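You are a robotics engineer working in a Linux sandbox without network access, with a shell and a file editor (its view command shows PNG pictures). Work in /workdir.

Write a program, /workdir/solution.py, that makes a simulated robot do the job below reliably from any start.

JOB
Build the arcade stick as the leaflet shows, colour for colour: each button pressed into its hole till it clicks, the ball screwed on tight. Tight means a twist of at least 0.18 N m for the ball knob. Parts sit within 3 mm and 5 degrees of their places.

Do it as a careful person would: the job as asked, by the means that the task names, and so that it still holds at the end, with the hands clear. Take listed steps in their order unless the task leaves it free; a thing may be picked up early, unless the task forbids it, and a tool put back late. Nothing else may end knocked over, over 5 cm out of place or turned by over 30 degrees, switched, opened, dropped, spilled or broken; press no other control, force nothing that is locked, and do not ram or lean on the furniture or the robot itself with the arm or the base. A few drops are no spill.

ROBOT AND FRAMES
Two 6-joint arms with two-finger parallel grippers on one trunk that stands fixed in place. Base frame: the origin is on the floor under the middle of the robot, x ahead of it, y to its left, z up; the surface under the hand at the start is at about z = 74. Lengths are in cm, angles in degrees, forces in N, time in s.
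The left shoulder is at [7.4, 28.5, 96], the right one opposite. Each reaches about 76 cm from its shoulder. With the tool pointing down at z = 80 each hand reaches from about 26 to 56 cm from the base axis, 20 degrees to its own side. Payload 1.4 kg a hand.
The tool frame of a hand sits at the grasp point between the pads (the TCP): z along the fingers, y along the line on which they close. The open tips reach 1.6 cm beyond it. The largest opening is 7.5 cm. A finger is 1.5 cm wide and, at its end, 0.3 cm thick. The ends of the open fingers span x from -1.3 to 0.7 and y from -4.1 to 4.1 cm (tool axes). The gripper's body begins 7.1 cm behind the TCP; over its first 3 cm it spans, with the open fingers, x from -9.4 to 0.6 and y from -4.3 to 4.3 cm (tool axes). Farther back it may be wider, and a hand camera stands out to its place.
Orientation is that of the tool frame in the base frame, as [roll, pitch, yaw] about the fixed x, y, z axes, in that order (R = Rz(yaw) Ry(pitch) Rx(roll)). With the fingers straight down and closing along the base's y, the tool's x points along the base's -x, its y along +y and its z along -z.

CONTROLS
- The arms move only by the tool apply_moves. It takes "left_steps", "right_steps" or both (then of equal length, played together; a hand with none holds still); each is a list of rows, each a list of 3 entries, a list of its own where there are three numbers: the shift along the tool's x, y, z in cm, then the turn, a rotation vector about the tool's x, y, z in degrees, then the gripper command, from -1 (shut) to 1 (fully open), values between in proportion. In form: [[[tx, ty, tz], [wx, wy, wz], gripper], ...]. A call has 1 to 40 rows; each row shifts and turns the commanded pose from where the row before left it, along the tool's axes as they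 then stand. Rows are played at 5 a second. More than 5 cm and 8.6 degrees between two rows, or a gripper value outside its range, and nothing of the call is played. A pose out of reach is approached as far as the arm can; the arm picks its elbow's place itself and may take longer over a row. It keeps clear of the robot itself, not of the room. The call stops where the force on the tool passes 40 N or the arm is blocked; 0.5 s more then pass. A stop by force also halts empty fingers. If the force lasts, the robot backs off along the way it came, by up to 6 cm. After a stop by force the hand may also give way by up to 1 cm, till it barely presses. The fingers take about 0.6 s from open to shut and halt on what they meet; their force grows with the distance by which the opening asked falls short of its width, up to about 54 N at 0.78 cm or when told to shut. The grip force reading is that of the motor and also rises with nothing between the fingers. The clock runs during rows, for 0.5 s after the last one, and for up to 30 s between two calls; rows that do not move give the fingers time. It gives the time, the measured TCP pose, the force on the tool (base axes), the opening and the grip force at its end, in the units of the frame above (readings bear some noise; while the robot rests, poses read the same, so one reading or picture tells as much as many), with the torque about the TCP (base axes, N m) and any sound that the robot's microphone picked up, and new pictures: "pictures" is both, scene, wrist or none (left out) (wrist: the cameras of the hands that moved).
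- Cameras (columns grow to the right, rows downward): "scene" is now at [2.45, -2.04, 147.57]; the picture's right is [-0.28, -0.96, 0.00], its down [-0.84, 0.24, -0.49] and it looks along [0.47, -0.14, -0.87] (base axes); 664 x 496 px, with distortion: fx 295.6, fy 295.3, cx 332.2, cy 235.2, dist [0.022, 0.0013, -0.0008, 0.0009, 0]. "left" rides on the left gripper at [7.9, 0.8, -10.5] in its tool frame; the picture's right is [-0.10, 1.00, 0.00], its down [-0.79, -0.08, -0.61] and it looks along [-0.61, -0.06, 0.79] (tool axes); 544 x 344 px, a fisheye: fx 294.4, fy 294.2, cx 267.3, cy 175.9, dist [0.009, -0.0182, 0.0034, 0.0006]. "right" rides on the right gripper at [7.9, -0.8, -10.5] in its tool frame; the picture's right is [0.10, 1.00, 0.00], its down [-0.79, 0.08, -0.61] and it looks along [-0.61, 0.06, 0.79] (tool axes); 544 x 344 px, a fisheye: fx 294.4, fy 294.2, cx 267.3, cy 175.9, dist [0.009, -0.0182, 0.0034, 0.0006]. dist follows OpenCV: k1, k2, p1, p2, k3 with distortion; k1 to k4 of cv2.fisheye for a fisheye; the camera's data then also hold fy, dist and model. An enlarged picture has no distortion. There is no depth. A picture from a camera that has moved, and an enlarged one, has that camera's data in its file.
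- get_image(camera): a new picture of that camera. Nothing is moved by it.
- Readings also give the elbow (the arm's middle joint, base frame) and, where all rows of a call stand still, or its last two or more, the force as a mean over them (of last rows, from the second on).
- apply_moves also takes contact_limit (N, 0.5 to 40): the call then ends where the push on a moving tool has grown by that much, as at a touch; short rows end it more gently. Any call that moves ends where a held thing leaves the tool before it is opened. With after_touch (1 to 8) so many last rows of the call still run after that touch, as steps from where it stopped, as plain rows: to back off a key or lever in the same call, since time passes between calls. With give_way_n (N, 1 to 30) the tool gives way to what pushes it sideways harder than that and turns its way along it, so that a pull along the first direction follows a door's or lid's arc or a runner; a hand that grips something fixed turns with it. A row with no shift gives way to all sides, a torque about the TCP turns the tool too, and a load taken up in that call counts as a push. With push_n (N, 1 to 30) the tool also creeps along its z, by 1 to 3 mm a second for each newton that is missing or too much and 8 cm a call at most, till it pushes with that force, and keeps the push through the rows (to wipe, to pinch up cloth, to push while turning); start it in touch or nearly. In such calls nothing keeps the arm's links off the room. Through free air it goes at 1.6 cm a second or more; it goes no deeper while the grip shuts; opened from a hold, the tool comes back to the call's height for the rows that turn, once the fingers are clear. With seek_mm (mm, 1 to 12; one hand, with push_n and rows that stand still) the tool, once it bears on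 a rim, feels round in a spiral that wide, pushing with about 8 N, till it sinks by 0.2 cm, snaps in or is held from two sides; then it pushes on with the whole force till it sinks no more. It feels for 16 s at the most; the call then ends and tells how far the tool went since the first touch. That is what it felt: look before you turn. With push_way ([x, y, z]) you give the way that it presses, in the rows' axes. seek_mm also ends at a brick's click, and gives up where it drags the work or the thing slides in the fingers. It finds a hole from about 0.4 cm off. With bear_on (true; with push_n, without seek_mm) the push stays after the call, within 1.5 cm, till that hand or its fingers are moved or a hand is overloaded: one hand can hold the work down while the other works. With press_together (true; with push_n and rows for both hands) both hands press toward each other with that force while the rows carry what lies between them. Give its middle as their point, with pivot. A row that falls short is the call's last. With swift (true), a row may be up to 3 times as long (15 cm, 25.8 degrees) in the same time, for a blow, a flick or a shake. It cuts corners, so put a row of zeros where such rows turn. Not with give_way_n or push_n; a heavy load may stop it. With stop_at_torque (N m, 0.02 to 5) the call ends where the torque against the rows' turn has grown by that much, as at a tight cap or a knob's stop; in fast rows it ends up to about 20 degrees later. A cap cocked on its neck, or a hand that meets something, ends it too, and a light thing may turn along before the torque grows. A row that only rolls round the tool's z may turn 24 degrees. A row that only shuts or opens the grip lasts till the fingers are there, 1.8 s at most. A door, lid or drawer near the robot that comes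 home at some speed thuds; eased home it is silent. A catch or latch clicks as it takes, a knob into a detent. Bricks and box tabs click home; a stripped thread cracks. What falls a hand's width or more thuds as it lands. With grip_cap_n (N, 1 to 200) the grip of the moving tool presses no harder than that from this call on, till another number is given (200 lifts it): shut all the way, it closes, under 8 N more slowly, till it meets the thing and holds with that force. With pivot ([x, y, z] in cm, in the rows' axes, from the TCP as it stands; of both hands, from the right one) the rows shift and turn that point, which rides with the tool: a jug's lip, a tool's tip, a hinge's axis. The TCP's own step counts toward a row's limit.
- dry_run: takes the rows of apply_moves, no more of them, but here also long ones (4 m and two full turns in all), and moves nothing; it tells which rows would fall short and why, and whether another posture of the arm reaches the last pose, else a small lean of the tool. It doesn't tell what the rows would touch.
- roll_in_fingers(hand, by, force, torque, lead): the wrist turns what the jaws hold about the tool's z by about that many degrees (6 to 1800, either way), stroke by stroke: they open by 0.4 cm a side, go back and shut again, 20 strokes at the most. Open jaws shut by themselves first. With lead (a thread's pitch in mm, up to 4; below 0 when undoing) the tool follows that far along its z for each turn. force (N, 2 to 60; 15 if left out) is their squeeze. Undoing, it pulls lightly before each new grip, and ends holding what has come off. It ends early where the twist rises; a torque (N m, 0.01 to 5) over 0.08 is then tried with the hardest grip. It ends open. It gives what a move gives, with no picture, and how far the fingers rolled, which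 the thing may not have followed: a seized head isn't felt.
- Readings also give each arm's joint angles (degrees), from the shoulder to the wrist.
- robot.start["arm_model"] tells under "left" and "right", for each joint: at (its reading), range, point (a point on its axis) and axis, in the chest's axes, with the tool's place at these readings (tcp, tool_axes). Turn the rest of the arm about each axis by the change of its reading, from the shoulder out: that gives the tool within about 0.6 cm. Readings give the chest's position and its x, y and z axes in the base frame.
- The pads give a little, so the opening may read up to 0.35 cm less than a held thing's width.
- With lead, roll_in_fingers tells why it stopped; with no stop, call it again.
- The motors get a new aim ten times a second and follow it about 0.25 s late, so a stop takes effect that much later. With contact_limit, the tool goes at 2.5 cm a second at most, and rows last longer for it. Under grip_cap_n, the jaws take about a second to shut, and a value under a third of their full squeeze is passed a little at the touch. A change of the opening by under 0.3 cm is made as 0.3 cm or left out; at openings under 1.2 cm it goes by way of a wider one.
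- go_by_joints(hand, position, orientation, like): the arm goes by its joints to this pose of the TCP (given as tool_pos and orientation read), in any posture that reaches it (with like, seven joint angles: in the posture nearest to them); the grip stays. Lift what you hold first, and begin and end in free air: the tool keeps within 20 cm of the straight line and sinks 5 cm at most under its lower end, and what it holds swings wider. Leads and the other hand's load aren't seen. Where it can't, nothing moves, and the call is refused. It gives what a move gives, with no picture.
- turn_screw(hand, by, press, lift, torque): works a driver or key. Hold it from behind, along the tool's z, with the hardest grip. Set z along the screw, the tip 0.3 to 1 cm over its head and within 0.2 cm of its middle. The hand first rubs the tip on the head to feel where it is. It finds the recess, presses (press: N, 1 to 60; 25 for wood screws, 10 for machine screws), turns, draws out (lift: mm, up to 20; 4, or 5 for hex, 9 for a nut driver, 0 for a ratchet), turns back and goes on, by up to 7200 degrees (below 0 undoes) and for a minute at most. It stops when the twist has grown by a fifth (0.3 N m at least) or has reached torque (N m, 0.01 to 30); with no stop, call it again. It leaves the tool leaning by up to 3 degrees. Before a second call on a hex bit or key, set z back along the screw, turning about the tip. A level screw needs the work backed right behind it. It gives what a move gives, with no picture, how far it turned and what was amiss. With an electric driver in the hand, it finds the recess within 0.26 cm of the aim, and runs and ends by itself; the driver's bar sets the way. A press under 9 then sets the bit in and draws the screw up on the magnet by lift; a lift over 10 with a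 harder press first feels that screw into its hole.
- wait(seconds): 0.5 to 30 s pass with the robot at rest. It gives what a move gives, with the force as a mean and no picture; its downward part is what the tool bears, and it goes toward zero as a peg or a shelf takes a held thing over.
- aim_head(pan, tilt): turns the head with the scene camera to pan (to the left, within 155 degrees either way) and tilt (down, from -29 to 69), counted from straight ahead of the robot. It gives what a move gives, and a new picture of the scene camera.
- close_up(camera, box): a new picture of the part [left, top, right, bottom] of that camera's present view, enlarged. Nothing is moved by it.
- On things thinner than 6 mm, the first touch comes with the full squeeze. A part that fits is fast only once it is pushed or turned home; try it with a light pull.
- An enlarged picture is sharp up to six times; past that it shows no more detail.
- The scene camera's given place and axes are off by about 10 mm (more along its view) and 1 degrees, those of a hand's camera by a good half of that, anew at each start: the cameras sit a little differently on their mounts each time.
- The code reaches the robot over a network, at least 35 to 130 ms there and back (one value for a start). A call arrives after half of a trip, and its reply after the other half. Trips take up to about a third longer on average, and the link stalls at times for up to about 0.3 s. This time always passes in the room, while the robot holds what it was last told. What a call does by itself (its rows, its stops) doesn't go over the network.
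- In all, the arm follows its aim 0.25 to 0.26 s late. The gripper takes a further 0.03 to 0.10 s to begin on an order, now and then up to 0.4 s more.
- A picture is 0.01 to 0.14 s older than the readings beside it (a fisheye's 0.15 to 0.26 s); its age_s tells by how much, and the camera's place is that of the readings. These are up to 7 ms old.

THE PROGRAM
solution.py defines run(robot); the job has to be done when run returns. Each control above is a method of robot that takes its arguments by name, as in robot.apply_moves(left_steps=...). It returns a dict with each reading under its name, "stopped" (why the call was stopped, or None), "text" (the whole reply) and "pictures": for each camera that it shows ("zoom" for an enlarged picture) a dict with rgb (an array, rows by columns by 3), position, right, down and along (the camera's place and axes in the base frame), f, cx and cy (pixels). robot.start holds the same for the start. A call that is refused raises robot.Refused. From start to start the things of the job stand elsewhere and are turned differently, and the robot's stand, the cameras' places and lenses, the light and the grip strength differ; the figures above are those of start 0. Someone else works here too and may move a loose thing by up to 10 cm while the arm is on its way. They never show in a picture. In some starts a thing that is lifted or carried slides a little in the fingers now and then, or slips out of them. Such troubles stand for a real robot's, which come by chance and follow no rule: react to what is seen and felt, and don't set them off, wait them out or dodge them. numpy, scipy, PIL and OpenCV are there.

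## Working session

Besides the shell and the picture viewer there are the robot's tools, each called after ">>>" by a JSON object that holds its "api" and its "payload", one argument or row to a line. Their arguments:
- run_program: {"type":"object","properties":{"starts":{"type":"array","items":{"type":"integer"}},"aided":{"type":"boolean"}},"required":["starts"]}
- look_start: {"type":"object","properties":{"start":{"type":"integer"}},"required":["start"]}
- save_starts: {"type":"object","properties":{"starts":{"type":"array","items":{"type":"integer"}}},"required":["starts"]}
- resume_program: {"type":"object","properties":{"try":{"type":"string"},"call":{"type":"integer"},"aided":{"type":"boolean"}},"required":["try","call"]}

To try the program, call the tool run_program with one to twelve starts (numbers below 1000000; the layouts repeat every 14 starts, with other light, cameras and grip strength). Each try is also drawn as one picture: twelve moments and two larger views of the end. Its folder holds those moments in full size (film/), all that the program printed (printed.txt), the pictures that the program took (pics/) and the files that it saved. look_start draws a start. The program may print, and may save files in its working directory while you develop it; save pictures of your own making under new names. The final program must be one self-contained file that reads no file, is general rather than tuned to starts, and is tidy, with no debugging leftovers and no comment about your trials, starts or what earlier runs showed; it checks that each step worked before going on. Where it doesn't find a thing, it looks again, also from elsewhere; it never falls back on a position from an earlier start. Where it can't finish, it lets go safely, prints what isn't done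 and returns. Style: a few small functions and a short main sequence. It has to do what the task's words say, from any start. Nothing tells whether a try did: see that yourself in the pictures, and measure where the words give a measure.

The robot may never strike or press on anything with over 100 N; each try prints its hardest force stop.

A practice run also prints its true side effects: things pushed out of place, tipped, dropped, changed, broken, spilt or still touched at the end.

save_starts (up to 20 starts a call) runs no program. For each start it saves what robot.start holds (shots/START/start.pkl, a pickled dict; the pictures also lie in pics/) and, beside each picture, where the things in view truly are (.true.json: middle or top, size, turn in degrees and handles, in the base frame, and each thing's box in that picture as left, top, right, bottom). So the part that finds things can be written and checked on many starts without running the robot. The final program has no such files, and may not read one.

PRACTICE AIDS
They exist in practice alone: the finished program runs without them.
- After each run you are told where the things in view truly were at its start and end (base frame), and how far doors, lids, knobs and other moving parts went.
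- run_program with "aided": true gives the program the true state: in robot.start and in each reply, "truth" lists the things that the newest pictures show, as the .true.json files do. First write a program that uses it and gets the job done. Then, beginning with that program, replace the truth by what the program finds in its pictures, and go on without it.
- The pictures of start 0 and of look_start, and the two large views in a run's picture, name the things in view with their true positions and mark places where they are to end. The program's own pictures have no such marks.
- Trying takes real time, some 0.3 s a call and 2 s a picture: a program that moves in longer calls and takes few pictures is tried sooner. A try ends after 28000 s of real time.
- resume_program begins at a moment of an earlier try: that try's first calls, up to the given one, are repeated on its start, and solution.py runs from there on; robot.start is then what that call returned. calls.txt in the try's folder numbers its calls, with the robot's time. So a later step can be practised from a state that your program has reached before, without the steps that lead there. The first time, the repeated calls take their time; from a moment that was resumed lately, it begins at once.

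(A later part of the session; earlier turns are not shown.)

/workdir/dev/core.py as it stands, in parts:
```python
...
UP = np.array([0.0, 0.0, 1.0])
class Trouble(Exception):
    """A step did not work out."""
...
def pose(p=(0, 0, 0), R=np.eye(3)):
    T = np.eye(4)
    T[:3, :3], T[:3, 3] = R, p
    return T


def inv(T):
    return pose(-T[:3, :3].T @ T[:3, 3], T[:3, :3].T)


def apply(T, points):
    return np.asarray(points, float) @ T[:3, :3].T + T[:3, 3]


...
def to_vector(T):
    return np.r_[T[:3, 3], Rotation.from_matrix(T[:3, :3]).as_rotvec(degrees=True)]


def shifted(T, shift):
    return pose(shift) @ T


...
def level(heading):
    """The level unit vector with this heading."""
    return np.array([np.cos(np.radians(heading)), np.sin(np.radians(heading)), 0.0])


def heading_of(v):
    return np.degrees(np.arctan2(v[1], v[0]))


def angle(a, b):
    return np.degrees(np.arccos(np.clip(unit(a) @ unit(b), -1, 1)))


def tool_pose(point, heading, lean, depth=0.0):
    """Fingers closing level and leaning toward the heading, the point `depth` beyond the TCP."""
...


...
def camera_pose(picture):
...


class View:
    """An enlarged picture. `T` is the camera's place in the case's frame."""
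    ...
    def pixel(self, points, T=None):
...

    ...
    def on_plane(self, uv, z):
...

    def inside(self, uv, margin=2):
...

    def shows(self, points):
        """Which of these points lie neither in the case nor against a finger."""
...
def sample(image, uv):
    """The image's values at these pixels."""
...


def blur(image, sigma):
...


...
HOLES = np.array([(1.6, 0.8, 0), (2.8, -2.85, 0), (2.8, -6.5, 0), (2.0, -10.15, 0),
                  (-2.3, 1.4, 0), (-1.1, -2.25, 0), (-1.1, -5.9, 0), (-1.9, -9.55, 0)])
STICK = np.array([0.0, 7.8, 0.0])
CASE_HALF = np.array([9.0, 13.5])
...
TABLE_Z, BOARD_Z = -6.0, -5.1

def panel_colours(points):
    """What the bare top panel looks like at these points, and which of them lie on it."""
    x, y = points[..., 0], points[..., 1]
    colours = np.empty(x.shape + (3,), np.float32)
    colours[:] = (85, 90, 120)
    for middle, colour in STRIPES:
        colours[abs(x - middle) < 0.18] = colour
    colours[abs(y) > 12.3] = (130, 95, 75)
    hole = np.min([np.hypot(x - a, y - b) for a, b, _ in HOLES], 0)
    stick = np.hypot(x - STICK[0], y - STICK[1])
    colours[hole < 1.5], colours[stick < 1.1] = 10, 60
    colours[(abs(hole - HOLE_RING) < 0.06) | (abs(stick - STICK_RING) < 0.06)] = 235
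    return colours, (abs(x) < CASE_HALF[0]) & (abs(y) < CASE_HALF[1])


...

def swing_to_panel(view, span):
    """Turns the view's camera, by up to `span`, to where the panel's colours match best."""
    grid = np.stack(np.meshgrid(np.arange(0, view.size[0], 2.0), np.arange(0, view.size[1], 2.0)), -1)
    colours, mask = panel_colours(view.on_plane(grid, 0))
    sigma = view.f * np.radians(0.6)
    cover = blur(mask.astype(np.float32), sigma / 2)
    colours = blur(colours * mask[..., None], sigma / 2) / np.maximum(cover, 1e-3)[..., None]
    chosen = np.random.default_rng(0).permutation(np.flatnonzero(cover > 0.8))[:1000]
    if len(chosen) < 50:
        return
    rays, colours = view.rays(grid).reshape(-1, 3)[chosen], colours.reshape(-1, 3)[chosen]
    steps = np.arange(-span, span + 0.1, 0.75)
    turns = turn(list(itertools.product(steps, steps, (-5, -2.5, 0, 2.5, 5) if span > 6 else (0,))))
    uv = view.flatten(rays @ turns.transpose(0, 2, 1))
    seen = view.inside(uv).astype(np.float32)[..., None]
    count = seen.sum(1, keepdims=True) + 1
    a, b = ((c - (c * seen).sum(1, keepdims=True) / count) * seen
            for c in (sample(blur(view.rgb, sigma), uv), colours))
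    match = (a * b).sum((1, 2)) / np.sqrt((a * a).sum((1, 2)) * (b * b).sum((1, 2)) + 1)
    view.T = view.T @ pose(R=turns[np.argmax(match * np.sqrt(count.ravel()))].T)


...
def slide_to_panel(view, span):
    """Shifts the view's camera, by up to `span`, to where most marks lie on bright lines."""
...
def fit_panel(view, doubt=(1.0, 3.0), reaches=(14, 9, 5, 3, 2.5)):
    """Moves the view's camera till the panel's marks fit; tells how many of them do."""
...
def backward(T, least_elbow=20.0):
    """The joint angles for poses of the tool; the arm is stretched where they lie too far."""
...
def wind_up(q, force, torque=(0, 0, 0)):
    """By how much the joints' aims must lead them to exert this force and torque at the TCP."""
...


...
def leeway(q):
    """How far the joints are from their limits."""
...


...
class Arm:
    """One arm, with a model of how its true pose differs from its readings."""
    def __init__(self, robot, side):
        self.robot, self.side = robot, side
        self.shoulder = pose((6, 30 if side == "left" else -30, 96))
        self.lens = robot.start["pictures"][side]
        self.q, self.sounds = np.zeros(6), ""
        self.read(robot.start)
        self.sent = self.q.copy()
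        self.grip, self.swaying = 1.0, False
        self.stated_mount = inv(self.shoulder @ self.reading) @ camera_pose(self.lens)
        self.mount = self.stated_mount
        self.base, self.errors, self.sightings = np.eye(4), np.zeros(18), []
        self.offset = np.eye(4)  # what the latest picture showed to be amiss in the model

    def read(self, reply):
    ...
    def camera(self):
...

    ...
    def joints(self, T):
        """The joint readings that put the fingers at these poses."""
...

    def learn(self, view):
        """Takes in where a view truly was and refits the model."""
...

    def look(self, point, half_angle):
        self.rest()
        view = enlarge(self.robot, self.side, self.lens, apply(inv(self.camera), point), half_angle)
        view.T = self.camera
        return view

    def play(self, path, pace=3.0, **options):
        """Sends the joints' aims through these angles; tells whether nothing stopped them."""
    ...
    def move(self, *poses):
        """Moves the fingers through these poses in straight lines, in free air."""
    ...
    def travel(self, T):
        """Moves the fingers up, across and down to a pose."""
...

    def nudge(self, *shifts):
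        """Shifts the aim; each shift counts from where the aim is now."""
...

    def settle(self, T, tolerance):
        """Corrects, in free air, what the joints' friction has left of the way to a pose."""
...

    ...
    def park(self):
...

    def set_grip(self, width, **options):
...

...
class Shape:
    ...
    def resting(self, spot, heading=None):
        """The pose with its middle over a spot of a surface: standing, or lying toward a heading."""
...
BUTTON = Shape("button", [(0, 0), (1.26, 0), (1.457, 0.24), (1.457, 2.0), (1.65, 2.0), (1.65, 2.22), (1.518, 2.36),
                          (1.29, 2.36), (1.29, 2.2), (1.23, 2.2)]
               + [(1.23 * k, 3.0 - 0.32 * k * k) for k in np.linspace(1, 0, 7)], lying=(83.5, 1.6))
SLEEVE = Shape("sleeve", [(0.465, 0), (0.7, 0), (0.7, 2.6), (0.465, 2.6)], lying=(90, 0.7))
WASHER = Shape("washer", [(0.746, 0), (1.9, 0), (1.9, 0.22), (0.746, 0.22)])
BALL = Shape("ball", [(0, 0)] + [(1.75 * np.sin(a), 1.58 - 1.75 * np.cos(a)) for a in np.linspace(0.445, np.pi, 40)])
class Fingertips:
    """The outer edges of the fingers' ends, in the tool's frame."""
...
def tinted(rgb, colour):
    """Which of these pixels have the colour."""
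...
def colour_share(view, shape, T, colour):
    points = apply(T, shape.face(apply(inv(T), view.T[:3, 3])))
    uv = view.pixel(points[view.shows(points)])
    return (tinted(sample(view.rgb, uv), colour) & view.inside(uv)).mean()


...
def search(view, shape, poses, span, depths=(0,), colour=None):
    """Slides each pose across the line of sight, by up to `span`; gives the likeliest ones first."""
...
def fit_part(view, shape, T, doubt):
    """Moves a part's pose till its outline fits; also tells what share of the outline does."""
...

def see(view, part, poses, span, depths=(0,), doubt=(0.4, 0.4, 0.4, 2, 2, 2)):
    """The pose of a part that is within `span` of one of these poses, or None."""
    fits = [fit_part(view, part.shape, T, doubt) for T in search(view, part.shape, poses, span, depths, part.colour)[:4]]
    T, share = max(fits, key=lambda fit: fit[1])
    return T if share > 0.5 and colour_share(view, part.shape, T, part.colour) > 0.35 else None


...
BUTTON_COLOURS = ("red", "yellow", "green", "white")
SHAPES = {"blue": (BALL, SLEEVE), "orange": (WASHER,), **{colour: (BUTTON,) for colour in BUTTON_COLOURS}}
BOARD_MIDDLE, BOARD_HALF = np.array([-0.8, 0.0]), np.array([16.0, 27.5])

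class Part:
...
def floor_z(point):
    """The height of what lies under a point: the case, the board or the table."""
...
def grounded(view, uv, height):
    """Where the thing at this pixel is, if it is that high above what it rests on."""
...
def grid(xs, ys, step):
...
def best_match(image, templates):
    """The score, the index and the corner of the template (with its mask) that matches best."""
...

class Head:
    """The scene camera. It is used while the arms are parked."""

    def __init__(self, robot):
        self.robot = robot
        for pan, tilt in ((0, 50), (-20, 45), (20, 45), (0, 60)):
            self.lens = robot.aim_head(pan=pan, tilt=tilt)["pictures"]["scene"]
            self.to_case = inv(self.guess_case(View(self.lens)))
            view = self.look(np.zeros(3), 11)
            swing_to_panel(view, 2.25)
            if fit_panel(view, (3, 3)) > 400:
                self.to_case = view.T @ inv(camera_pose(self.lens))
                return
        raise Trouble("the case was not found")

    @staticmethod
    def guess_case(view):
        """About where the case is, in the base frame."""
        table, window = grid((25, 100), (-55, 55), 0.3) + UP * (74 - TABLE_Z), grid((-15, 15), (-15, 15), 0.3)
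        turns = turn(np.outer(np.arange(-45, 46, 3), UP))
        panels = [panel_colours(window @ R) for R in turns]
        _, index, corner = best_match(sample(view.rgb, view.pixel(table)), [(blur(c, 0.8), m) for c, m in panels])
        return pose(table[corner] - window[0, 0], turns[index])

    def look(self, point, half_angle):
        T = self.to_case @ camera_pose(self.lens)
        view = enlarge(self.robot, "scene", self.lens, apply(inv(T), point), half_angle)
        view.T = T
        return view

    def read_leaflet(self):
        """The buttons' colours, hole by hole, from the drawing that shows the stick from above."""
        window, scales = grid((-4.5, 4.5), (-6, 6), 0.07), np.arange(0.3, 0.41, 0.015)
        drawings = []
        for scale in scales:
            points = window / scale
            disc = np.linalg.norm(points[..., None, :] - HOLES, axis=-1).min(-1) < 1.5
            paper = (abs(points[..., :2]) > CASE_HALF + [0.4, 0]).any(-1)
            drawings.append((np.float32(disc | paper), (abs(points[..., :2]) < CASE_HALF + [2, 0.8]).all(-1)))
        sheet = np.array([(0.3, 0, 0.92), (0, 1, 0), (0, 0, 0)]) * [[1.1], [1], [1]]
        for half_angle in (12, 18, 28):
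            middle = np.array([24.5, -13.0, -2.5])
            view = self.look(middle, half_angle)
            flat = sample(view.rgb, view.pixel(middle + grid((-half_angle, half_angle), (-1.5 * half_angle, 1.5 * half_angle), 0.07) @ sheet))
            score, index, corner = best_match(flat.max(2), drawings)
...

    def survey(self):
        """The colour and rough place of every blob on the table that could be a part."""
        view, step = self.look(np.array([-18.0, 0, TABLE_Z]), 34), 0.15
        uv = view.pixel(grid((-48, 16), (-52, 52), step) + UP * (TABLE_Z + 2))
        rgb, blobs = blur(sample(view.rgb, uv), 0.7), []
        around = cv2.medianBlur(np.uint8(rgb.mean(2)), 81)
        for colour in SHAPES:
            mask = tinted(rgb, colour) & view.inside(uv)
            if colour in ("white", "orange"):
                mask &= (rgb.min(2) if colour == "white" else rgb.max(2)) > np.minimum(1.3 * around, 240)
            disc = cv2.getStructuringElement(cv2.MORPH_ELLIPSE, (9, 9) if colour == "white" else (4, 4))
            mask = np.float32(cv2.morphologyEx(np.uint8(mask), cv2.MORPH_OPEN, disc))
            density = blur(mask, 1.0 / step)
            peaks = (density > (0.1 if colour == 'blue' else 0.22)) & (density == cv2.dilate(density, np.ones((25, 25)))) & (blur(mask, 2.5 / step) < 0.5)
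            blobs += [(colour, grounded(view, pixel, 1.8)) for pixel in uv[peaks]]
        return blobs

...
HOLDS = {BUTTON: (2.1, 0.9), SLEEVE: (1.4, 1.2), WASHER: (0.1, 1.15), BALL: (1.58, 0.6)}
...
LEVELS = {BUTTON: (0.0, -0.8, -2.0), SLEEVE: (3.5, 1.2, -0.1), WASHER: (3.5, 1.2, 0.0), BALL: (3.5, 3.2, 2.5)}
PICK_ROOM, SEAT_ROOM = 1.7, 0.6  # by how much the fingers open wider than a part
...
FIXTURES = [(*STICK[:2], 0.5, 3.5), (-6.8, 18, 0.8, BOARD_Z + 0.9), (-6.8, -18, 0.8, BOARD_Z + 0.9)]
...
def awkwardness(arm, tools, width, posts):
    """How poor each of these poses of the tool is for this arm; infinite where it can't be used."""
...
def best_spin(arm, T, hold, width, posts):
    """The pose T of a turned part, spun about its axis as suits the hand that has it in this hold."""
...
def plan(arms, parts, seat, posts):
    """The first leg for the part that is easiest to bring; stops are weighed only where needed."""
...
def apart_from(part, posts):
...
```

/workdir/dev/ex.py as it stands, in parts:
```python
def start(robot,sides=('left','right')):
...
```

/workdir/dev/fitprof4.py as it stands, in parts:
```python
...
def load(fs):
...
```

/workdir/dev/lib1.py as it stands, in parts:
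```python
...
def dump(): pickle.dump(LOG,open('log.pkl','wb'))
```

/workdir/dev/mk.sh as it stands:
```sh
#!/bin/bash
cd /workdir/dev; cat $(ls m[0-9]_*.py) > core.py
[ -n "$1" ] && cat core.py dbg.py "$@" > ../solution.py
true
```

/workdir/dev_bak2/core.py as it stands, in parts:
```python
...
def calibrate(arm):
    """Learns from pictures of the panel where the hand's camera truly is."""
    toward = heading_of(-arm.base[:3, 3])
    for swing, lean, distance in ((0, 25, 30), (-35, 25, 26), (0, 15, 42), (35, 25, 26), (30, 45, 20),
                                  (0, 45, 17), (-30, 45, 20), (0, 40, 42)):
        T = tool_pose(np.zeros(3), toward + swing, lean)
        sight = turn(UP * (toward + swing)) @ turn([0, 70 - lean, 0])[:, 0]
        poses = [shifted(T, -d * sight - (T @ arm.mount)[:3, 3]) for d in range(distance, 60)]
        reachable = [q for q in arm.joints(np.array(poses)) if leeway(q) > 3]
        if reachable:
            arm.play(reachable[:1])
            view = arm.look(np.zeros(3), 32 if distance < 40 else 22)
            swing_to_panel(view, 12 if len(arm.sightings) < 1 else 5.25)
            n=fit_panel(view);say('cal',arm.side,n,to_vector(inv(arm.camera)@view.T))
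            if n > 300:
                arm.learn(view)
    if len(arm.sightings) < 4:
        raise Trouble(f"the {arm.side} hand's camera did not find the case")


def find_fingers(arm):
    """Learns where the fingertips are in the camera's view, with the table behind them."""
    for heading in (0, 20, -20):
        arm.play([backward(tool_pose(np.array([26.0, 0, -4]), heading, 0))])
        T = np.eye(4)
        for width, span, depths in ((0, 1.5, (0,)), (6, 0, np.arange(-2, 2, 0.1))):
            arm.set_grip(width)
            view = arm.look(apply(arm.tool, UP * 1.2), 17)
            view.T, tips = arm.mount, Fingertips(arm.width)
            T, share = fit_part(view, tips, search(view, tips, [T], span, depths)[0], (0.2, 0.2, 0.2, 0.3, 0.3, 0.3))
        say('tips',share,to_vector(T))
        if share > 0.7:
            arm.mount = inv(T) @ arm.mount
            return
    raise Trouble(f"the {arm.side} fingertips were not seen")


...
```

```bash
cd /workdir/dev; python3 - <<'E'
s=open('m2_view.py').read()
s=s.replace('''def panel_colours(points):
    """What the bare top panel looks like at these points, and which of them lie on it."""''','''def panel_colours(points, filled=0):
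    """What the top panel looks like at these points, and which of them lie on it, off the filled holes."""''')
s=s.replace('''    hole = np.min([np.hypot(x - a, y - b) for a, b, _ in HOLES], 0)
    stick = np.hypot(x - STICK[0], y - STICK[1])
''','''    holes = np.array([np.hypot(x - a, y - b) for a, b, _ in HOLES])
    hole, stick = holes.min(0), np.hypot(x - STICK[0], y - STICK[1])
''')
s=s.replace("    return colours, (abs(x) < CASE_HALF[0]) & (abs(y) < CASE_HALF[1])","    return colours, (abs(x) < CASE_HALF[0]) & (abs(y) < CASE_HALF[1]) & (holes[:filled] > 2.4).all(0)")
s=s.replace("def swing_to_panel(view, span):","def swing_to_panel(view, span, filled=0):").replace("panel_colours(view.on_plane(grid, 0))","panel_colours(view.on_plane(grid, 0), filled)")
open('m2_view.py','w').write(s)

s=open('m5_scene.py').read()
i=s.index('class Head:');j=s.index('    def look(self, point, half_angle):')
s=s[:i]+'''class Head:
    """The scene camera. It is used while the arms are parked."""

    def __init__(self, robot):
        self.robot, self.to_case = robot, None
        self.aims = itertools.cycle(((0, 50), (-20, 45), (20, 45), (0, 60)))
        self.turn()

    def turn(self):
        pan, tilt = next(self.aims)
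        self.lens = self.robot.aim_head(pan=pan, tilt=tilt)["pictures"]["scene"]

    def find_case(self, filled):
        """Finds the case where it last was or, failing that, anywhere; gives a close view of it."""
        for attempt in range(self.to_case is None, 6):
            if attempt > 1:
                self.turn()
            if attempt:
                self.to_case = inv(self.guess_case(filled))
            view = self.look(np.zeros(3), 11)
            if attempt:
                swing_to_panel(view, 2.25, filled)
            if fit_panel(view, (3, 3)) > 400 - 22 * filled:
                self.to_case = view.T @ inv(camera_pose(self.lens))
                return view
        raise Trouble("the case was not found")

    def guess_case(self, filled):
        """About where the case is, in the base frame."""
        view = View(self.robot.get_image(camera="scene")["pictures"]["scene"])
        table, window = grid((25, 100), (-55, 55), 0.3) + UP * (74 - TABLE_Z), grid((-15, 15), (-15, 15), 0.3)
        turns = turn(np.outer(np.arange(-45, 46, 3), UP))
        panels = [panel_colours(window @ R, filled) for R in turns]
        _, index, corner = best_match(sample(view.rgb, view.pixel(table)), [(blur(c, 0.8), m) for c, m in panels])
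        return pose(table[corner] - window[0, 0], turns[index])

'''+s[j:]
i=s.index('    def survey(self):')
s=s[:i].rstrip()+'''


def survey(eye):
    """The colour and rough place of every blob on the table that could be a part."""
    view, step = eye.look(np.array([-18.0, 0, TABLE_Z]), 34), 0.15
    uv = view.pixel(grid((-48, 16), (-52, 52), step) + UP * (TABLE_Z + 2))
    rgb, blobs = blur(sample(view.rgb, uv), 0.7), []
    around = cv2.medianBlur(np.uint8(rgb.mean(2)), 81)
    for colour in SHAPES:
        mask = tinted(rgb, colour) & view.inside(uv)
        if colour in ("white", "orange"):
            mask &= (rgb.min(2) if colour == "white" else rgb.max(2)) > np.minimum(1.3 * around, 240)
        disc = cv2.getStructuringElement(cv2.MORPH_ELLIPSE, (9, 9) if colour == "white" else (4, 4))
        mask = np.float32(cv2.morphologyEx(np.uint8(mask), cv2.MORPH_OPEN, disc))
        density = blur(mask, 1.0 / step)
        peaks = (density > (0.1 if colour == "blue" else 0.22)) & (density == cv2.dilate(density, np.ones((25, 25))))
        peaks &= blur(mask, 2.5 / step) < 0.5
        blobs += [(colour, grounded(view, pixel, 1.8)) for pixel in uv[peaks]]
    return blobs


def inspect(eye, shape, colour, point):
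    """The loose part near this point, seen from close up, or None."""
    view, spot = eye.look(point, 9), np.r_[point[:2], floor_z(point)]
    poses = [shape.resting(spot)] + [shape.resting(spot, a) for a in range(0, 360, 15) if shape.lying]
    T = see(view, shape, colour, poses, 1.2, doubt=(0.2, 0.2, 0.2, 0.2, 0.2, 8))
    if T is None:
        return None
    middle = Part(shape, colour, T).middle
    height = shape.height / 2 + 0.8 * (shape is WASHER) if abs(T[2, 2]) > 0.9 else shape.lying[1]
    return Part(shape, colour, shifted(T, grounded(view, view.pixel(middle), height) - middle))


'''
s=s.replace('''SHAPES = {"blue": (BALL, SLEEVE), "orange": (WASHER,), **{colour: (BUTTON,) for colour in BUTTON_COLOURS}}
''','').replace("    for colour in SHAPES:","    for colour in BUTTON_COLOURS + (\"blue\", \"orange\"):")
open('m5_scene.py','w').write(s)

s=open('m4_shape.py').read()
i=s.index('def see(')
s=s[:i]+'''def see(view, shape, colour, poses, span, depths=(0,), doubt=(0.4, 0.4, 0.4, 2, 2, 2)):
    """The pose of a part that is within `span` of one of these poses, or None."""
    fits = [fit_part(view, shape, T, doubt) for T in search(view, shape, poses, span, depths, colour)[:4]]
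    T, share = max(fits, key=lambda fit: fit[1])
    return T if share > 0.5 and colour_share(view, shape, T, colour) > 0.35 else None


'''
s=s.replace('''    uv = view.pixel(points[view.shows(points)])
    return (tinted(sample(view.rgb, uv), colour) & view.inside(uv)).mean()''','''    uv = view.pixel(points[view.shows(points)])
    return (tinted(sample(view.rgb, uv), colour) & view.inside(uv)).mean() if len(uv) else 0.0''')
open('m4_shape.py','w').write(s)

s=open('m3_arm.py').read()
s=s.replace("        self.grip, self.swaying = 1.0, False\n","        self.grip, self.swaying = 1.0, False\n        self.hold = None  # the pose of what it holds, in the tool's frame\n")
open('m3_arm.py','w').write(s)
E
cat > m7_hand.py <<'E'
# ---------------------------------------------------------------- using a hand's camera

def calibrate(arm):
    """Learns from pictures of the panel where the hand's camera truly is."""
    toward = heading_of(-arm.base[:3, 3])
    for swing, lean, distance in ((0, 25, 30), (-35, 25, 26), (0, 15, 42), (35, 25, 26), (30, 45, 20),
                                  (0, 45, 17), (-30, 45, 20), (0, 40, 42)):
        T = tool_pose(np.zeros(3), toward + swing, lean)
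        sight = turn(UP * (toward + swing)) @ turn([0, 70 - lean, 0])[:, 0]
        poses = [shifted(T, -d * sight - (T @ arm.mount)[:3, 3]) for d in range(distance, 60)]
        reachable = [q for q in arm.joints(np.array(poses)) if leeway(q) > 3]
        if reachable:
            arm.play(reachable[:1])
            view = arm.look(np.zeros(3), 32 if distance < 40 else 22)
            swing_to_panel(view, 5.25 if arm.sightings else 12)
            if fit_panel(view) > 300:
                arm.learn(view)
    if len(arm.sightings) < 4:
        raise Trouble(f"the {arm.side} hand's camera did not find the case")


def find_fingers(arm):
    """Learns where the fingertips are in the camera's view, with the table behind them."""
    for heading in (0, 20, -20):
        arm.play([backward(tool_pose(np.array([26.0, 0, -4]), heading, 0))])
        T = np.eye(4)
        for width, span, depths in ((0, 1.5, (0,)), (6, 0, np.arange(-2, 2, 0.1))):
            arm.set_grip(width)
            view = arm.look(apply(arm.tool, UP * 1.2), 17)
            view.T, tips = arm.mount, Fingertips(arm.width)
            T, share = fit_part(view, tips, search(view, tips, [T], span, depths)[0], (0.2, 0.2, 0.2, 0.3, 0.3, 0.3))
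        if share > 0.7:
            arm.mount = inv(T) @ arm.mount
            return
    raise Trouble(f"the {arm.side} fingertips were not seen")


def find_panel(arm, point):
    """Corrects the arm's pose by the panel's marks about a point; tells whether they were found."""
    view = arm.look(point, 32)
    believed = view.T
    slide_to_panel(view, 1.2)
    found = fit_panel(view, (0.4, 1.0), (8, 5, 3, 2.5)) > 80
    if found:
        arm.offset = view.T @ inv(believed) @ arm.offset
    return found


def find_part(arm, part, span):
    """Corrects the arm's pose by the sight of a part."""
    view = arm.look(part.middle, 17)
    T = see(view, part.shape, part.colour, [part.T], span, (-0.5, 0, 0.5), (0.4, 0.4, 0.4, 0.5, 0.5, 8))
    if T is None:
        raise Trouble(f"the {part} is not where it was")
    arm.offset = part.T @ inv(T) @ arm.offset


def find_hold(arm, part):
    """Measures how the part sits in the fingers; tells whether that is about as was thought."""
    shape, tool = part.shape, arm.tool
    view = arm.look(apply(tool @ arm.hold, UP * shape.height / 2), 14)
    view.jaws, pinch = (arm.tool, arm.width), pose(UP * HOLDS[shape][1])
    tilts = (0,) if shape is BALL else (0, -8, 8, -16, 16)
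    guesses = [arm.tool @ pinch @ pose(R=turn([0, tilt, 0])) @ inv(pinch) @ arm.hold for tilt in tilts]
    T = see(view, shape, part.colour, guesses, 0.7, np.linspace(-0.6, 0.6, 5), (0.4,) * 3 + (0.1 if shape is BALL else 4,) * 3)
    if T is None or abs((inv(arm.tool) @ T)[1, 3]) > 0.3:
        raise Trouble(f"the {part} is not properly in the fingers")
    change, arm.hold = to_vector(inv(arm.tool @ arm.hold) @ T), inv(arm.tool) @ T
    return np.linalg.norm(change[:3]) < 0.7 and np.linalg.norm(change[3:]) < 6


# ---------------------------------------------------------------- handling parts

def pick(arm, part, hold):
    """Takes a part so that it has this pose in the tool's frame."""
    grasp, width = part.T @ inv(hold), 2 * part.shape.radius
    arm.set_grip(width + PICK_ROOM)
    arm.travel(shifted(grasp, 4 * UP))
    find_part(arm, part, 1.5)
    arm.move(shifted(grasp, 0.5 * UP))
    arm.settle(grasp, 0.25)
    find_part(arm, part, 0.5)
    arm.settle(grasp, (0.2, 0.2, 0.15))
    hold = inv(arm.tool) @ part.T
    arm.set_grip(0, grip_cap_n=25)
    if abs(arm.width + 0.15 - width) > 0.3:
        arm.set_grip(width + PICK_ROOM)
        raise Trouble(f"the fingers missed the {part}")
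    arm.hold = shifted(hold, (0, -apply(hold, UP * HOLDS[part.shape][0])[1], 0))


def feel_down(arm, goal, widest):
    """Lowers the held part's foot to a goal, wiggling where it catches; tells whether it got there."""
    slack, free = arm.sent - arm.q, arm.borne
    radius, error = 0.0, goal - (arm.tool @ arm.hold)[:3, 3]
    for _ in range(60):
        pushing = arm.borne - free > 5.5
        step = np.r_[np.clip(0.7 * error[:2], -0.2, 0.2), 0 if pushing else -0.25]
        if not arm.nudge(*[step + radius * level(a) for a in range(0, 361, 90) if radius], step):
            raise Trouble(f"the {arm.side} arm was stopped: {arm.reply['stopped'] or 'out of reach'}")
        before, error = error, goal - (arm.tool @ arm.hold)[:3, 3]
        radius = radius + 0.1 if pushing and error[2] < before[2] + 0.1 else max(radius - 0.1, 0)
        if error[2] > -0.1 or radius > widest:
            break
    arm.play([arm.q + slack])
    return error[2] > -0.1


def release(arm, width):
    arm.set_grip(width)
    arm.hold = None
    arm.move(shifted(arm.tool, 3 * UP))


def put_down(arm, part, T):
    """Sets the held part down at a pose, by feel."""
    arm.travel(shifted(T @ inv(arm.hold), 1.5 * UP))
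    arm.settle(shifted(T @ inv(arm.hold), UP), 0.3)
    feel_down(arm, T[:3, 3] - 1.5 * UP, 0)
    release(arm, 2 * part.shape.radius + PICK_ROOM)


def insert(arm, part, seat, posts):
    """Puts the held part into its hole or onto the shaft."""
    (mouth, deep, _), width = LEVELS[part.shape], 2 * part.shape.radius + SEAT_ROOM
    for _ in range(4):
        T = best_spin(arm, pose(seat + UP * deep), arm.hold, width, posts)
        hover = max(mouth + 1.8 - deep, 3.5 - (T @ inv(arm.hold) @ arm.mount)[2, 3])
        arm.travel(shifted(T @ inv(arm.hold), UP * hover))
        if not find_panel(arm, seat + UP * mouth):
            raise Trouble("the case is not where it was")
        if not find_hold(arm, part):
            continue
        over = shifted(T @ inv(arm.hold), UP * (mouth + 0.7 - deep))
        arm.move(over)
        arm.settle(over, (0.15, 0.15, 0.3))
        if arm.camera[2, 3] > 2.5:
            find_panel(arm, seat + UP * mouth)
        if feel_down(arm, T[:3, 3], 1.05):
            release(arm, width)
            return
    raise Trouble(f"the {part} would not go in")


def press(arms, hole, posts):
    """Presses a button with the shut fingers, harder and harder till it clicks."""
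    tip = pose((-0.45, 0, -1.6))
    tools = np.array([tool_pose(hole + UP, a, lean) @ tip for a in range(-90, 90, 5) for lean in range(0, 70, 2)])
    costs = np.array([awkwardness(arm, tools, 0, posts) + 4 * tools[:, 2, 2] for arm in arms])
    if np.isinf(costs.min()):
        raise Trouble("no hand can press the button")
    arm, T = arms[costs.min(1).argmin()], tools[costs.min(0).argmin()]
    arm.set_grip(0, grip_cap_n=200)
    arm.travel(shifted(T, UP * max(1.5, 3.5 - (T @ arm.mount)[2, 3])))
    if not find_panel(arm, hole):
        raise Trouble("the case is not where it was")
    arm.move(shifted(T, 0.4 * UP))
    arm.settle(shifted(T, 0.2 * UP), (0.2, 0.2, 0.3))
    q = arm.joints(T) + arm.sent - arm.q
    for force in range(6, 27, 2):
        if not arm.play([q + wind_up(q, -force * UP)] * 3) or "snap" in arm.sounds:
            break
    arm.play([q], pace=2)


def widest_stroke(arms, posts):
    """The arm and the tool's poses for the longest clockwise turn of the ball."""
    strokes = []
    for arm, lean in itertools.product(arms, range(24, 57, 4)):
        tools = np.array([tool_pose(STICK + UP * 4.1, a, lean, HOLDS[BALL][1]) for a in range(120, -121, -5)])
        usable = np.flatnonzero(awkwardness(arm, tools, 4.8, posts) < 4.5)
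        for run in np.split(usable, np.flatnonzero(np.diff(usable) > 1) + 1):
            spare = max(len(run) - 19, 0) // 2
            strokes.append((min(len(run), 19) - lean / 8, arm, tools[run[spare:spare + 19]]))
    _, arm, tools = max(strokes, key=lambda stroke: stroke[0])
    if len(tools) < 3:
        raise Trouble("no hand can turn the ball")
    return arm, tools


def screw(arms, ball, posts):
    """Turns the ball, stroke by stroke, till it resists and the pads slip on it."""
    arm, tools = widest_stroke(arms, posts)
    tools = shifted(tools, ball.T[:3, 3] + UP * (HOLDS[BALL][0] - 4.1) - STICK)
    arm.set_grip(4.8)
    arm.travel(shifted(tools[0], 3 * UP))
    twists = []
    for stroke in range(9 * 72 // (len(tools) - 1)):
        if stroke == 0:
            find_part(arm, ball, 1.2)
        arm.move(*(tools[::-1] if stroke else tools[:1]))
        arm.settle(tools[0], 0.25)
        if stroke % 4 == 0:
            find_part(arm, ball, 0.5)
            arm.settle(tools[0], 0.25)
        slack = arm.sent - arm.q
        arm.set_grip(0, grip_cap_n=25)
        if abs(arm.width - 3.33) < 0.3:
            arm.play(arm.joints(shifted(tools[1:], -0.5 * UP)) + slack, pace=4)
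        twists.append(arm.twist)
        arm.set_grip(4.8)
        if stroke > 3 and min(twists[-2:]) > np.median(twists) + 0.2:
            return
    raise Trouble("the ball did not get tight")


E
cat > m8_job.py <<'E'
# ---------------------------------------------------------------- the job

class Job:
    def __init__(self, robot):
        self.arms = [Arm(robot, side) for side in ("left", "right")]
        for arm in self.arms:
            arm.play([arm.parking])
        self.head, self.fitted, self.posts = Head(robot), [], FIXTURES

    def step_back(self):
        """Parks the arms and finds the case anew; gives a close view of it."""
        for arm in self.arms:
            arm.park()
        view = self.head.find_case(min(len(self.fitted), len(HOLES)))
        case = inv(self.head.to_case)
        for arm in self.arms:
            arm.base = inv(pose(case[:3, 3], turn(UP * heading_of(case[:3, 0])))) @ arm.shoulder
        return view

    def prepare(self):
        """Gets to know the hands; gives the buttons' colours."""
        self.step_back()
        colours = self.head.read_leaflet()
        for arm in self.arms:
            calibrate(arm)
            find_fingers(arm)
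            arm.park()
        return colours

    def find(self, shape, colour):
        """The loose parts of this kind. Notes what stands in the hands' way."""
        for eye in (self.head, *self.arms):
            blobs = [(tint, point) for tint, point in survey(eye)
                     if all(np.linalg.norm((point - part.middle)[:2]) > 2.4 for part in self.fitted)]
            if eye is self.head:
                self.posts = (FIXTURES + [(*point[:2], 1.9, point[2] + 1.4) for _, point in blobs]
                              + [(*part.middle[:2], radius, top) for part in self.fitted[:len(HOLES)]
                                 for radius, top in ((1.6, 0.25), (1.2, 0.75))])
            parts = [inspect(eye, shape, colour, point) for tint, point in blobs if tint == colour]
            if any(parts):
                return [part for part in parts if part]
        self.head.turn()
        raise Trouble(f"no loose {colour} {shape.name} is in sight")

    def seated(self, shape, colour, seat):
        """The part as it sits in its hole or on the shaft, or None."""
        view, (_, deep, home) = self.step_back(), LEVELS[shape]
        poses = [pose(seat + UP * z) for z in np.arange(home, deep + 0.3, 0.1)]
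        T = see(view, shape, colour, poses, 0, doubt=(0.03, 0.03, 0.3, 1, 1, 1))
        return None if T is None else Part(shape, colour, T)

    def carry(self, shape, colour, seat):
        """Carries a part to its seat, or a stage nearer. If that fails, it puts the part back."""
        parts = self.find(shape, colour)
        arm, hold, T, stop, part = plan(self.arms, parts, seat, self.posts)
        part = Part(shape, colour, T)
        pick(arm, part, hold)
        try:
            if stop is None:
                insert(arm, part, seat, apart_from(part, self.posts))
            else:
                put_down(arm, part, best_spin(arm, stop, arm.hold, 2 * shape.radius + PICK_ROOM, apart_from(part, self.posts)))
        except Trouble:
            if arm.width > shape.radius:
                put_down(arm, part, T)
            raise

    def bring(self, shape, colour, seat):
        """Gets a part into its hole or onto the shaft."""
        for _ in range(10):
            try:
                part = self.seated(shape, colour, seat)
                if part:
                    return part
                self.carry(shape, colour, seat)
            except Trouble as trouble:
                print(f"{trouble}; trying again")
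        raise Trouble(f"the {colour} {shape.name} could not be fitted")

    def fit_button(self, colour, hole):
        for arm in self.arms:
            arm.sounds = ""
        for _ in range(4):
            part = self.bring(BUTTON, colour, hole)
            if any("snap" in arm.sounds for arm in self.arms):
                self.fitted.append(part)
                return
            try:
                press(self.arms, hole, self.posts)
            except Trouble as trouble:
                print(f"{trouble}; trying again")
        raise Trouble(f"the {part} did not click")

    def slip_on(self, shape, colour):
        part = self.bring(shape, colour, STICK)
        if part.T[2, 3] > LEVELS[shape][2] + 0.25:
            raise Trouble(f"the {part} did not go all the way down")
        self.fitted.append(part)

    def fit_ball(self, colour):
        screw(self.arms, self.bring(BALL, colour, STICK), self.posts)
        ball = self.seated(BALL, colour, STICK)
        if not ball or ball.T[2, 3] > LEVELS[BALL][2] + 0.2:
            raise Trouble("the ball is not screwed all the way down")
        self.fitted.append(ball)


def run(robot):
    job = Job(robot)
    try:
        for colour, hole in zip(job.prepare(), HOLES):
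            job.fit_button(colour, hole)
        job.slip_on(SLEEVE, "blue")
        job.slip_on(WASHER, "orange")
        job.fit_ball("blue")
        print("The arcade stick is built.")
    except Trouble as trouble:
        print(f"Not finished: {trouble}. Fitted so far: {', '.join(map(str, job.fitted)) or 'nothing'}.")
        for arm in job.arms:
            arm.park()
E
cat > dbg.py <<'E'


# ---- debugging
import pickle,traceback,time,builtins,os
np.set_printoptions(precision=2,suppress=True,linewidth=220)
LOG=[];_f=None;G={'n':0,'t':0,'C':None,'last':None}
def say(*a):
    global _f
    if _f is None: _f=open('dbg.txt','w')
    builtins.print(*a,file=_f,flush=True)
def print(*a):
    builtins.print(*a);say('>>>',*a)
def keep(tag,view=None,**kw):
    if view is not None:
        kw.update(rgb=view.rgb.astype(np.uint8),f=view.f,centre=view.centre,T=view.T.copy(),jaws=view.jaws)
    LOG.append(tag)
    pickle.dump(dict(tag=tag,**kw),open(f'k{len(LOG):03d}_{tag}.pkl','wb'));return len(LOG)
def notes(r): return [l for l in r['text'].split('\n') if not l.startswith(('left_','right_','left joints','right joints','chest','head','t:'))]
class Spy:
    def __init__(s,r): s.r=r;s.start=r.start;s.Refused=r.Refused
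    def __getattr__(s,name):
        def f(**kw):
            r=getattr(s.r,name)(**kw);G['n']+=1;G['t']=r.get('t',G['t'])
            if 'truth' in r: G['last']=r['truth']
            if name not in('get_image','aim_head','close_up'):
                n=[l[:200] for l in notes(r) if not l.startswith('stops so far')]
                if n: say('   !!',G['n'],name,n)
            return r
        return f
def true(name,near):
    if not G['last'] or G['C'] is None: return ''
    c=[t for t in G['last'] if 'case' in t['name']]
    if c: G['C']=pose(np.r_[c[0]['centre'][:2],80],turn(UP*(c[0]['yaw']+90)))
    L=[(apply(inv(G['C']),t['centre']),t.get('tilt'),t.get('yaw')) for t in G['last'] if name in t['name']]
    return min(L,key=lambda t:np.linalg.norm(t[0]-near)) if L else ''
def wrap(name,before=None,after=None,owner=None):
    f=getattr(owner,name) if owner else globals()[name]
    def g(*a,**k):
        if before: before(*a,**k)
        r=f(*a,**k)
        if after: after(r,*a,**k)
        return r
    setattr(owner,name,g) if owner else globals().__setitem__(name,g)
def st(a): return f'tool {a.tool[:3,3]} dq {a.sent-a.q} F {a.reply[a.side+"_force"]} w {a.width} {a.reply[a.side+"_grasp_force"]}'
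FITS=[]
wrap('fit_part',after=lambda r,*a:FITS.append(r))
def _see(r,view,shape,colour,poses,*a,**k):
    T,share=max(FITS,key=lambda f:f[1]);m=apply(T,UP*shape.height/2);import sys;who=sys._getframe(2).f_code.co_name
    n=keep(who,view,P=T,shape=shape.name,colour=colour,poses=poses,a=a,k=k)
    say(f'    k{n} {who} {colour} {shape.name}','OK' if r is not None else 'none',f'{share:.2f} {colour_share(view,shape,T,colour):.2f}',m,'d',m-apply(poses[0],UP*shape.height/2),f'tilt {angle(T[:3,2],UP):.1f}',true(shape.name,m))
wrap('see',before=lambda *a,**k:FITS.clear(),after=_see)
def _fp0(view,*a): G['T']=view.T
def _fp(r,view,*a):
    import sys;who=sys._getframe(2).f_code.co_name;n=keep(who,view) if who=='find_panel' or r<300 else 0
    if who!='calibrate' or r<320: say(f'    k{n} {who} marks',r,'cam z',round(view.T[2,3],1),to_vector(view.T@inv(G['T'])) if who=='find_case' else '')
wrap('fit_panel',before=_fp0,after=_fp)
wrap('find_panel',after=lambda r,a,p:say('      offset',apply(a.offset,p)-p,to_vector(a.offset)[3:]))
wrap('survey',after=lambda r,eye:say('    survey',*[f'{c[0]}({p[0]:.0f},{p[1]:.0f})' for c,p in r]))
wrap('plan',after=lambda r,*a:say('  plan',r[0].side,'lean',round(angle(inv(r[1])[:3,2],-UP)),'from',r[2][:3,3],'to',None if r[3] is None else (r[3][:3,3],r[3][:3,2])))
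wrap('pick',after=lambda r,a,*x:say('    picked',st(a)))
def _fd0(a,goal,w): G['fd']=(a,goal,[],a.borne)
def _fd(r,a,goal,w): say('    feel',r,'foot',(a.tool@a.hold)[:3,3]-goal,'|',*G['fd'][2]);G['fd']=None
wrap('feel_down',before=_fd0,after=_fd)
def _nd(r,a,*s):
    if G.get('fd'):
        e=(a.tool@a.hold)[:3,3]-G['fd'][1];G['fd'][2].append(f'{e[2]:.1f}{"w" if len(s)>1 else ""}({10*np.hypot(*e[:2]):.1f},{a.borne-G["fd"][3]:.0f})')
    G['nudges']=G.get('nudges',0)+1
wrap('nudge',after=_nd,owner=Arm)
def _s0(*a): G['nudges']=0
def _s1(r,a,T,tol):
    if G['nudges']>7: say('      settle',G['nudges'],T[:3,3]-a.tool[:3,3])
wrap('settle',before=_s0,after=_s1,owner=Arm)
def _wu(r,q,f): G['force']=-f[2]
wrap('wind_up',after=_wu)
def _pl(r,a,path,*x,**k):
    if G.get('force'): G.setdefault('pr',[]).append(f'{G["force"]:.0f}:{a.borne:.0f}{apply(a.tool,(.45,0,1.6)).round(1)}');G['force']=0;G['pa']=a
    if k.get('pace')==4: say('    stroke',a.twist,st(a))
wrap('play',after=_pl,owner=Arm)
def _pr(r,arms,hole,posts): say('  press',G['pa'].side,round(angle(G['pa'].tool[:3,2],-UP)),hole,*G.pop('pr'))
wrap('press',after=_pr)
wrap('widest_stroke',after=lambda r,*a:say('  stroke',r[0].side,len(r[1]),round(angle(r[1][0][:3,2],-UP))))
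def _ck(j,shape,colour,seat):
    say(f'== {colour} {shape.name} {seat} call {G["n"]} t {G["t"]} wall {time.time()-G["w"]:.0f}')
    skip=('robot','reply','lens','aims')
    pickle.dump(dict(n=G['n'],C=G['C'],arms=[{k:v for k,v in vars(a).items() if k not in skip} for a in j.arms],to_case=j.head.to_case,
        lens={k:v for k,v in j.head.lens.items()},fitted=[(p.shape.name,p.colour,p.T) for p in j.fitted],posts=j.posts,colours=G['colours']),open(f'ck{G["n"]}.pkl','wb'))
wrap('bring',before=_ck,owner=Job)
def _pp(r,j):
    G['colours']=r;say('leaflet',r,'case',inv(j.head.to_case)[:3,3])
    for a in j.arms: say(' ',a.side,len(a.sightings),a.errors[:6])
wrap('prepare',after=_pp,owner=Job)
def resume(robot,f):
    d=pickle.load(open('/workdir/runs/'+f,'rb'));j=Job.__new__(Job);j.arms=[];G.update(n=d['n'],C=d['C'],colours=d['colours'])
    for v in d['arms']:
        a=Arm.__new__(Arm);a.__dict__.update(v);a.robot=robot;a.lens=robot.get_image(camera=a.side)['pictures'][a.side];a.read(robot.wait(seconds=.5));j.arms.append(a)
    h=j.head=Head.__new__(Head);h.robot=robot;h.to_case=d['to_case'];h.lens=d['lens'];h.aims=itertools.cycle(((-20,45),(20,45),(0,60),(0,50)))
    j.fitted=[Part(globals()[n.upper()],c,T) for n,c,T in d['fitted']];j.posts=d['posts'];return j
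def rest_of(j,upto=11):
    steps=[lambda c=c,h=h:j.fit_button(c,h) for c,h in zip(G['colours'],HOLES)]+[lambda:j.slip_on(SLEEVE,'blue'),lambda:j.slip_on(WASHER,'orange'),lambda:j.fit_ball('blue')]
    for s in steps[len(j.fitted):upto]: s()
    print('done')
main=run
def run(robot):
    G['w']=time.time();c=[t for t in robot.start.get('truth',[]) if 'case' in t['name']]
    if c: G['C']=pose(np.r_[c[0]['centre'][:2],80],turn(UP*(c[0]['yaw']+90)))
    try: main(Spy(robot))
    except Exception: print(traceback.format_exc())
    say('end call',G['n'],'t',G['t'],'wall',round(time.time()-G['w']))
E
echo > full.py; ./mk.sh full.py; cd ..; python3 -c "import solution" && python3 -m pyflakes dev/core.py 2>&1 | head
```

```text
python3.13: No module named pyflakes
```

>>> {"api": "run_program", "payload": {
  "starts": [0,5],
  "aided": true
}}

```text
start 0: the program ran to its end; ended at 888 s after 615 calls; force stops 0; side effects: none; picture: runs/020_start0/film.png
truly, at the start (base frame, cm): arcade stick case middle [58.0, -12.0, 79.2], turned -90.0 degrees; shaft sleeve middle [39.8, 0.3, 75.3], turned -46.0 degrees; dust washer middle [51.2, 12.0, 75.8], turned -90.0 degrees; arcade button middle [52.1, -38.9, 76.3], turned -165.0 degrees; arcade button middle [32.5, -2.1, 75.4], turned -154.0 degrees; arcade button middle [35.3, -16.0, 75.4], turned 177.0 degrees; arcade button middle [32.7, -8.4, 75.4], turned -164.0 degrees; arcade button middle [43.4, -42.2, 75.4], turned -12.0 degrees; arcade button middle [32.9, 16.4, 75.4], turned -71.0 degrees; arcade button middle [31.0, 6.2, 75.4], turned 93.0 degrees; arcade button middle [34.7, -37.7, 75.4], turned 161.0 degrees; ball knob middle [35.6, -27.7, 75.7], turned -142.0 degrees; arcade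 stick work board middle [57.2, -12.0, 74.8], turned -90.0 degrees
truly, at the end (base frame, cm): arcade stick case middle [58.0, -12.0, 79.2], turned -90.0 degrees; shaft sleeve middle [58.0, -4.2, 81.2], turned -26.0 degrees; dust washer middle [51.2, 12.0, 75.8], turned -90.0 degrees; arcade button middle [59.6, -11.2, 79.3], turned -142.0 degrees; arcade button middle [60.8, -14.8, 79.3], turned -167.0 degrees; arcade button middle [60.8, -18.5, 79.3], turned -152.0 degrees; arcade button middle [56.9, -17.9, 79.3], turned -127.0 degrees; arcade button middle [55.7, -10.6, 79.3], turned 11.0 degrees; arcade button middle [56.9, -14.2, 79.3], turned -79.0 degrees; arcade button middle [60.0, -22.1, 79.3], turned 118.0 degrees; arcade button middle [56.1, -21.5, 79.3], turned -162.0 degrees; ball knob middle [35.6, -27.7, 75.7], turned -142.0 degrees; teal t-shirt middle [60.2, 32.0, 75.1], its own corners (two of the hem, then the upper outer ends) [[44.5, 27.4, 74.9], [44.5, 36.6, 75.0], [54.7, 42.0, 75.0], [54.7, 21.9, 75.0]], the middle of its top edge [41.9, 32.0, 74.2], 28% lying open
the orange washer is not where it was; trying again
the orange washer is not where it was; trying again
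the orange washer is not where it was; trying again
the orange washer is not where it was; trying again
the orange washer is not where it was; trying again
the orange washer is not where it was; trying again
the orange washer is not where it was; trying again
the orange washer is not where it was; trying again
the orange washer is not where it was; trying again
the orange washer is not where it was; trying again
Not finished: the orange washer could not be fitted. Fitted so far: red button, yellow button, green button, white button, green button, red button, white button, yellow button, blue sleeve.

start 5: the program ran to its end; ended at 462 s after 264 calls; force stops 0; side effects: none; picture: runs/020_start5/film.png
truly, at the start (base frame, cm): arcade stick case middle [58.0, -2.0, 79.2], turned -90.0 degrees; shaft sleeve middle [31.5, 23.0, 75.3], turned 140.0 degrees; dust washer middle [51.2, 22.0, 75.8], turned -90.0 degrees; arcade button middle [33.8, -23.3, 75.4], turned 29.0 degrees; arcade button middle [35.3, -3.0, 75.4], turned 152.0 degrees; arcade button middle [30.6, 3.4, 75.4], turned 178.0 degrees; arcade button middle [29.3, 13.2, 75.4], turned 37.0 degrees; arcade button middle [37.8, -13.7, 75.4], turned -83.0 degrees; arcade button middle [44.0, 1.2, 76.3], turned -90.0 degrees; arcade button middle [45.1, 20.4, 76.3], turned 71.0 degrees; arcade button middle [30.8, -9.2, 75.4], turned 117.0 degrees; ball knob middle [51.1, -27.0, 76.6], turned 116.0 degrees; arcade stick work board middle [57.2, -2.0, 74.8], turned -90.0 degrees
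truly, at the end (base frame, cm): arcade stick case middle [58.1, -2.0, 79.2], turned -90.0 degrees; shaft sleeve middle [31.5, 23.0, 75.3], turned 140.0 degrees; dust washer middle [51.3, 22.0, 75.8], turned -90.0 degrees; arcade button middle [33.8, -23.3, 75.4], turned 29.0 degrees; arcade button middle [60.9, -4.8, 79.3], turned -160.0 degrees; arcade button middle [30.6, 3.4, 75.4], turned 178.0 degrees; arcade button middle [29.3, 13.2, 75.4], turned 37.0 degrees; arcade button middle [37.8, -13.7, 75.4], turned -83.0 degrees; arcade button middle [59.7, -1.2, 79.3], turned -62.0 degrees; arcade button middle [45.2, 20.4, 76.3], turned 71.0 degrees; arcade button middle [30.8, -9.2, 75.4], turned 117.0 degrees; ball knob middle [51.2, -27.0, 76.6], turned 116.0 degrees; teal t-shirt middle [60.2, 42.0, 75.1], its own corners (two of the hem, then the upper outer ends) [[44.5, 37.4, 74.9], [44.5, 46.6, 75.0], [54.7, 52.0, 75.0], [54.7, 31.9, 75.0]], the middle of its top edge [41.9, 42.0, 74.2], 28% lying open
the right arm was stopped: out of reach; trying again
the right arm was stopped: out of reach; trying again
the right arm was stopped: out of reach; trying again
the right arm was stopped: out of reach; trying again
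the right arm was stopped: out of reach; trying again
the right arm was stopped: out of reach; trying again
the right arm was stopped: out of reach; trying again
the right arm was stopped: out of reach; trying again
the right arm was stopped: out of reach; trying again
the right arm was stopped: out of reach; trying again
Not finished: the green button could not be fitted. Fitted so far: red button, yellow button.
```

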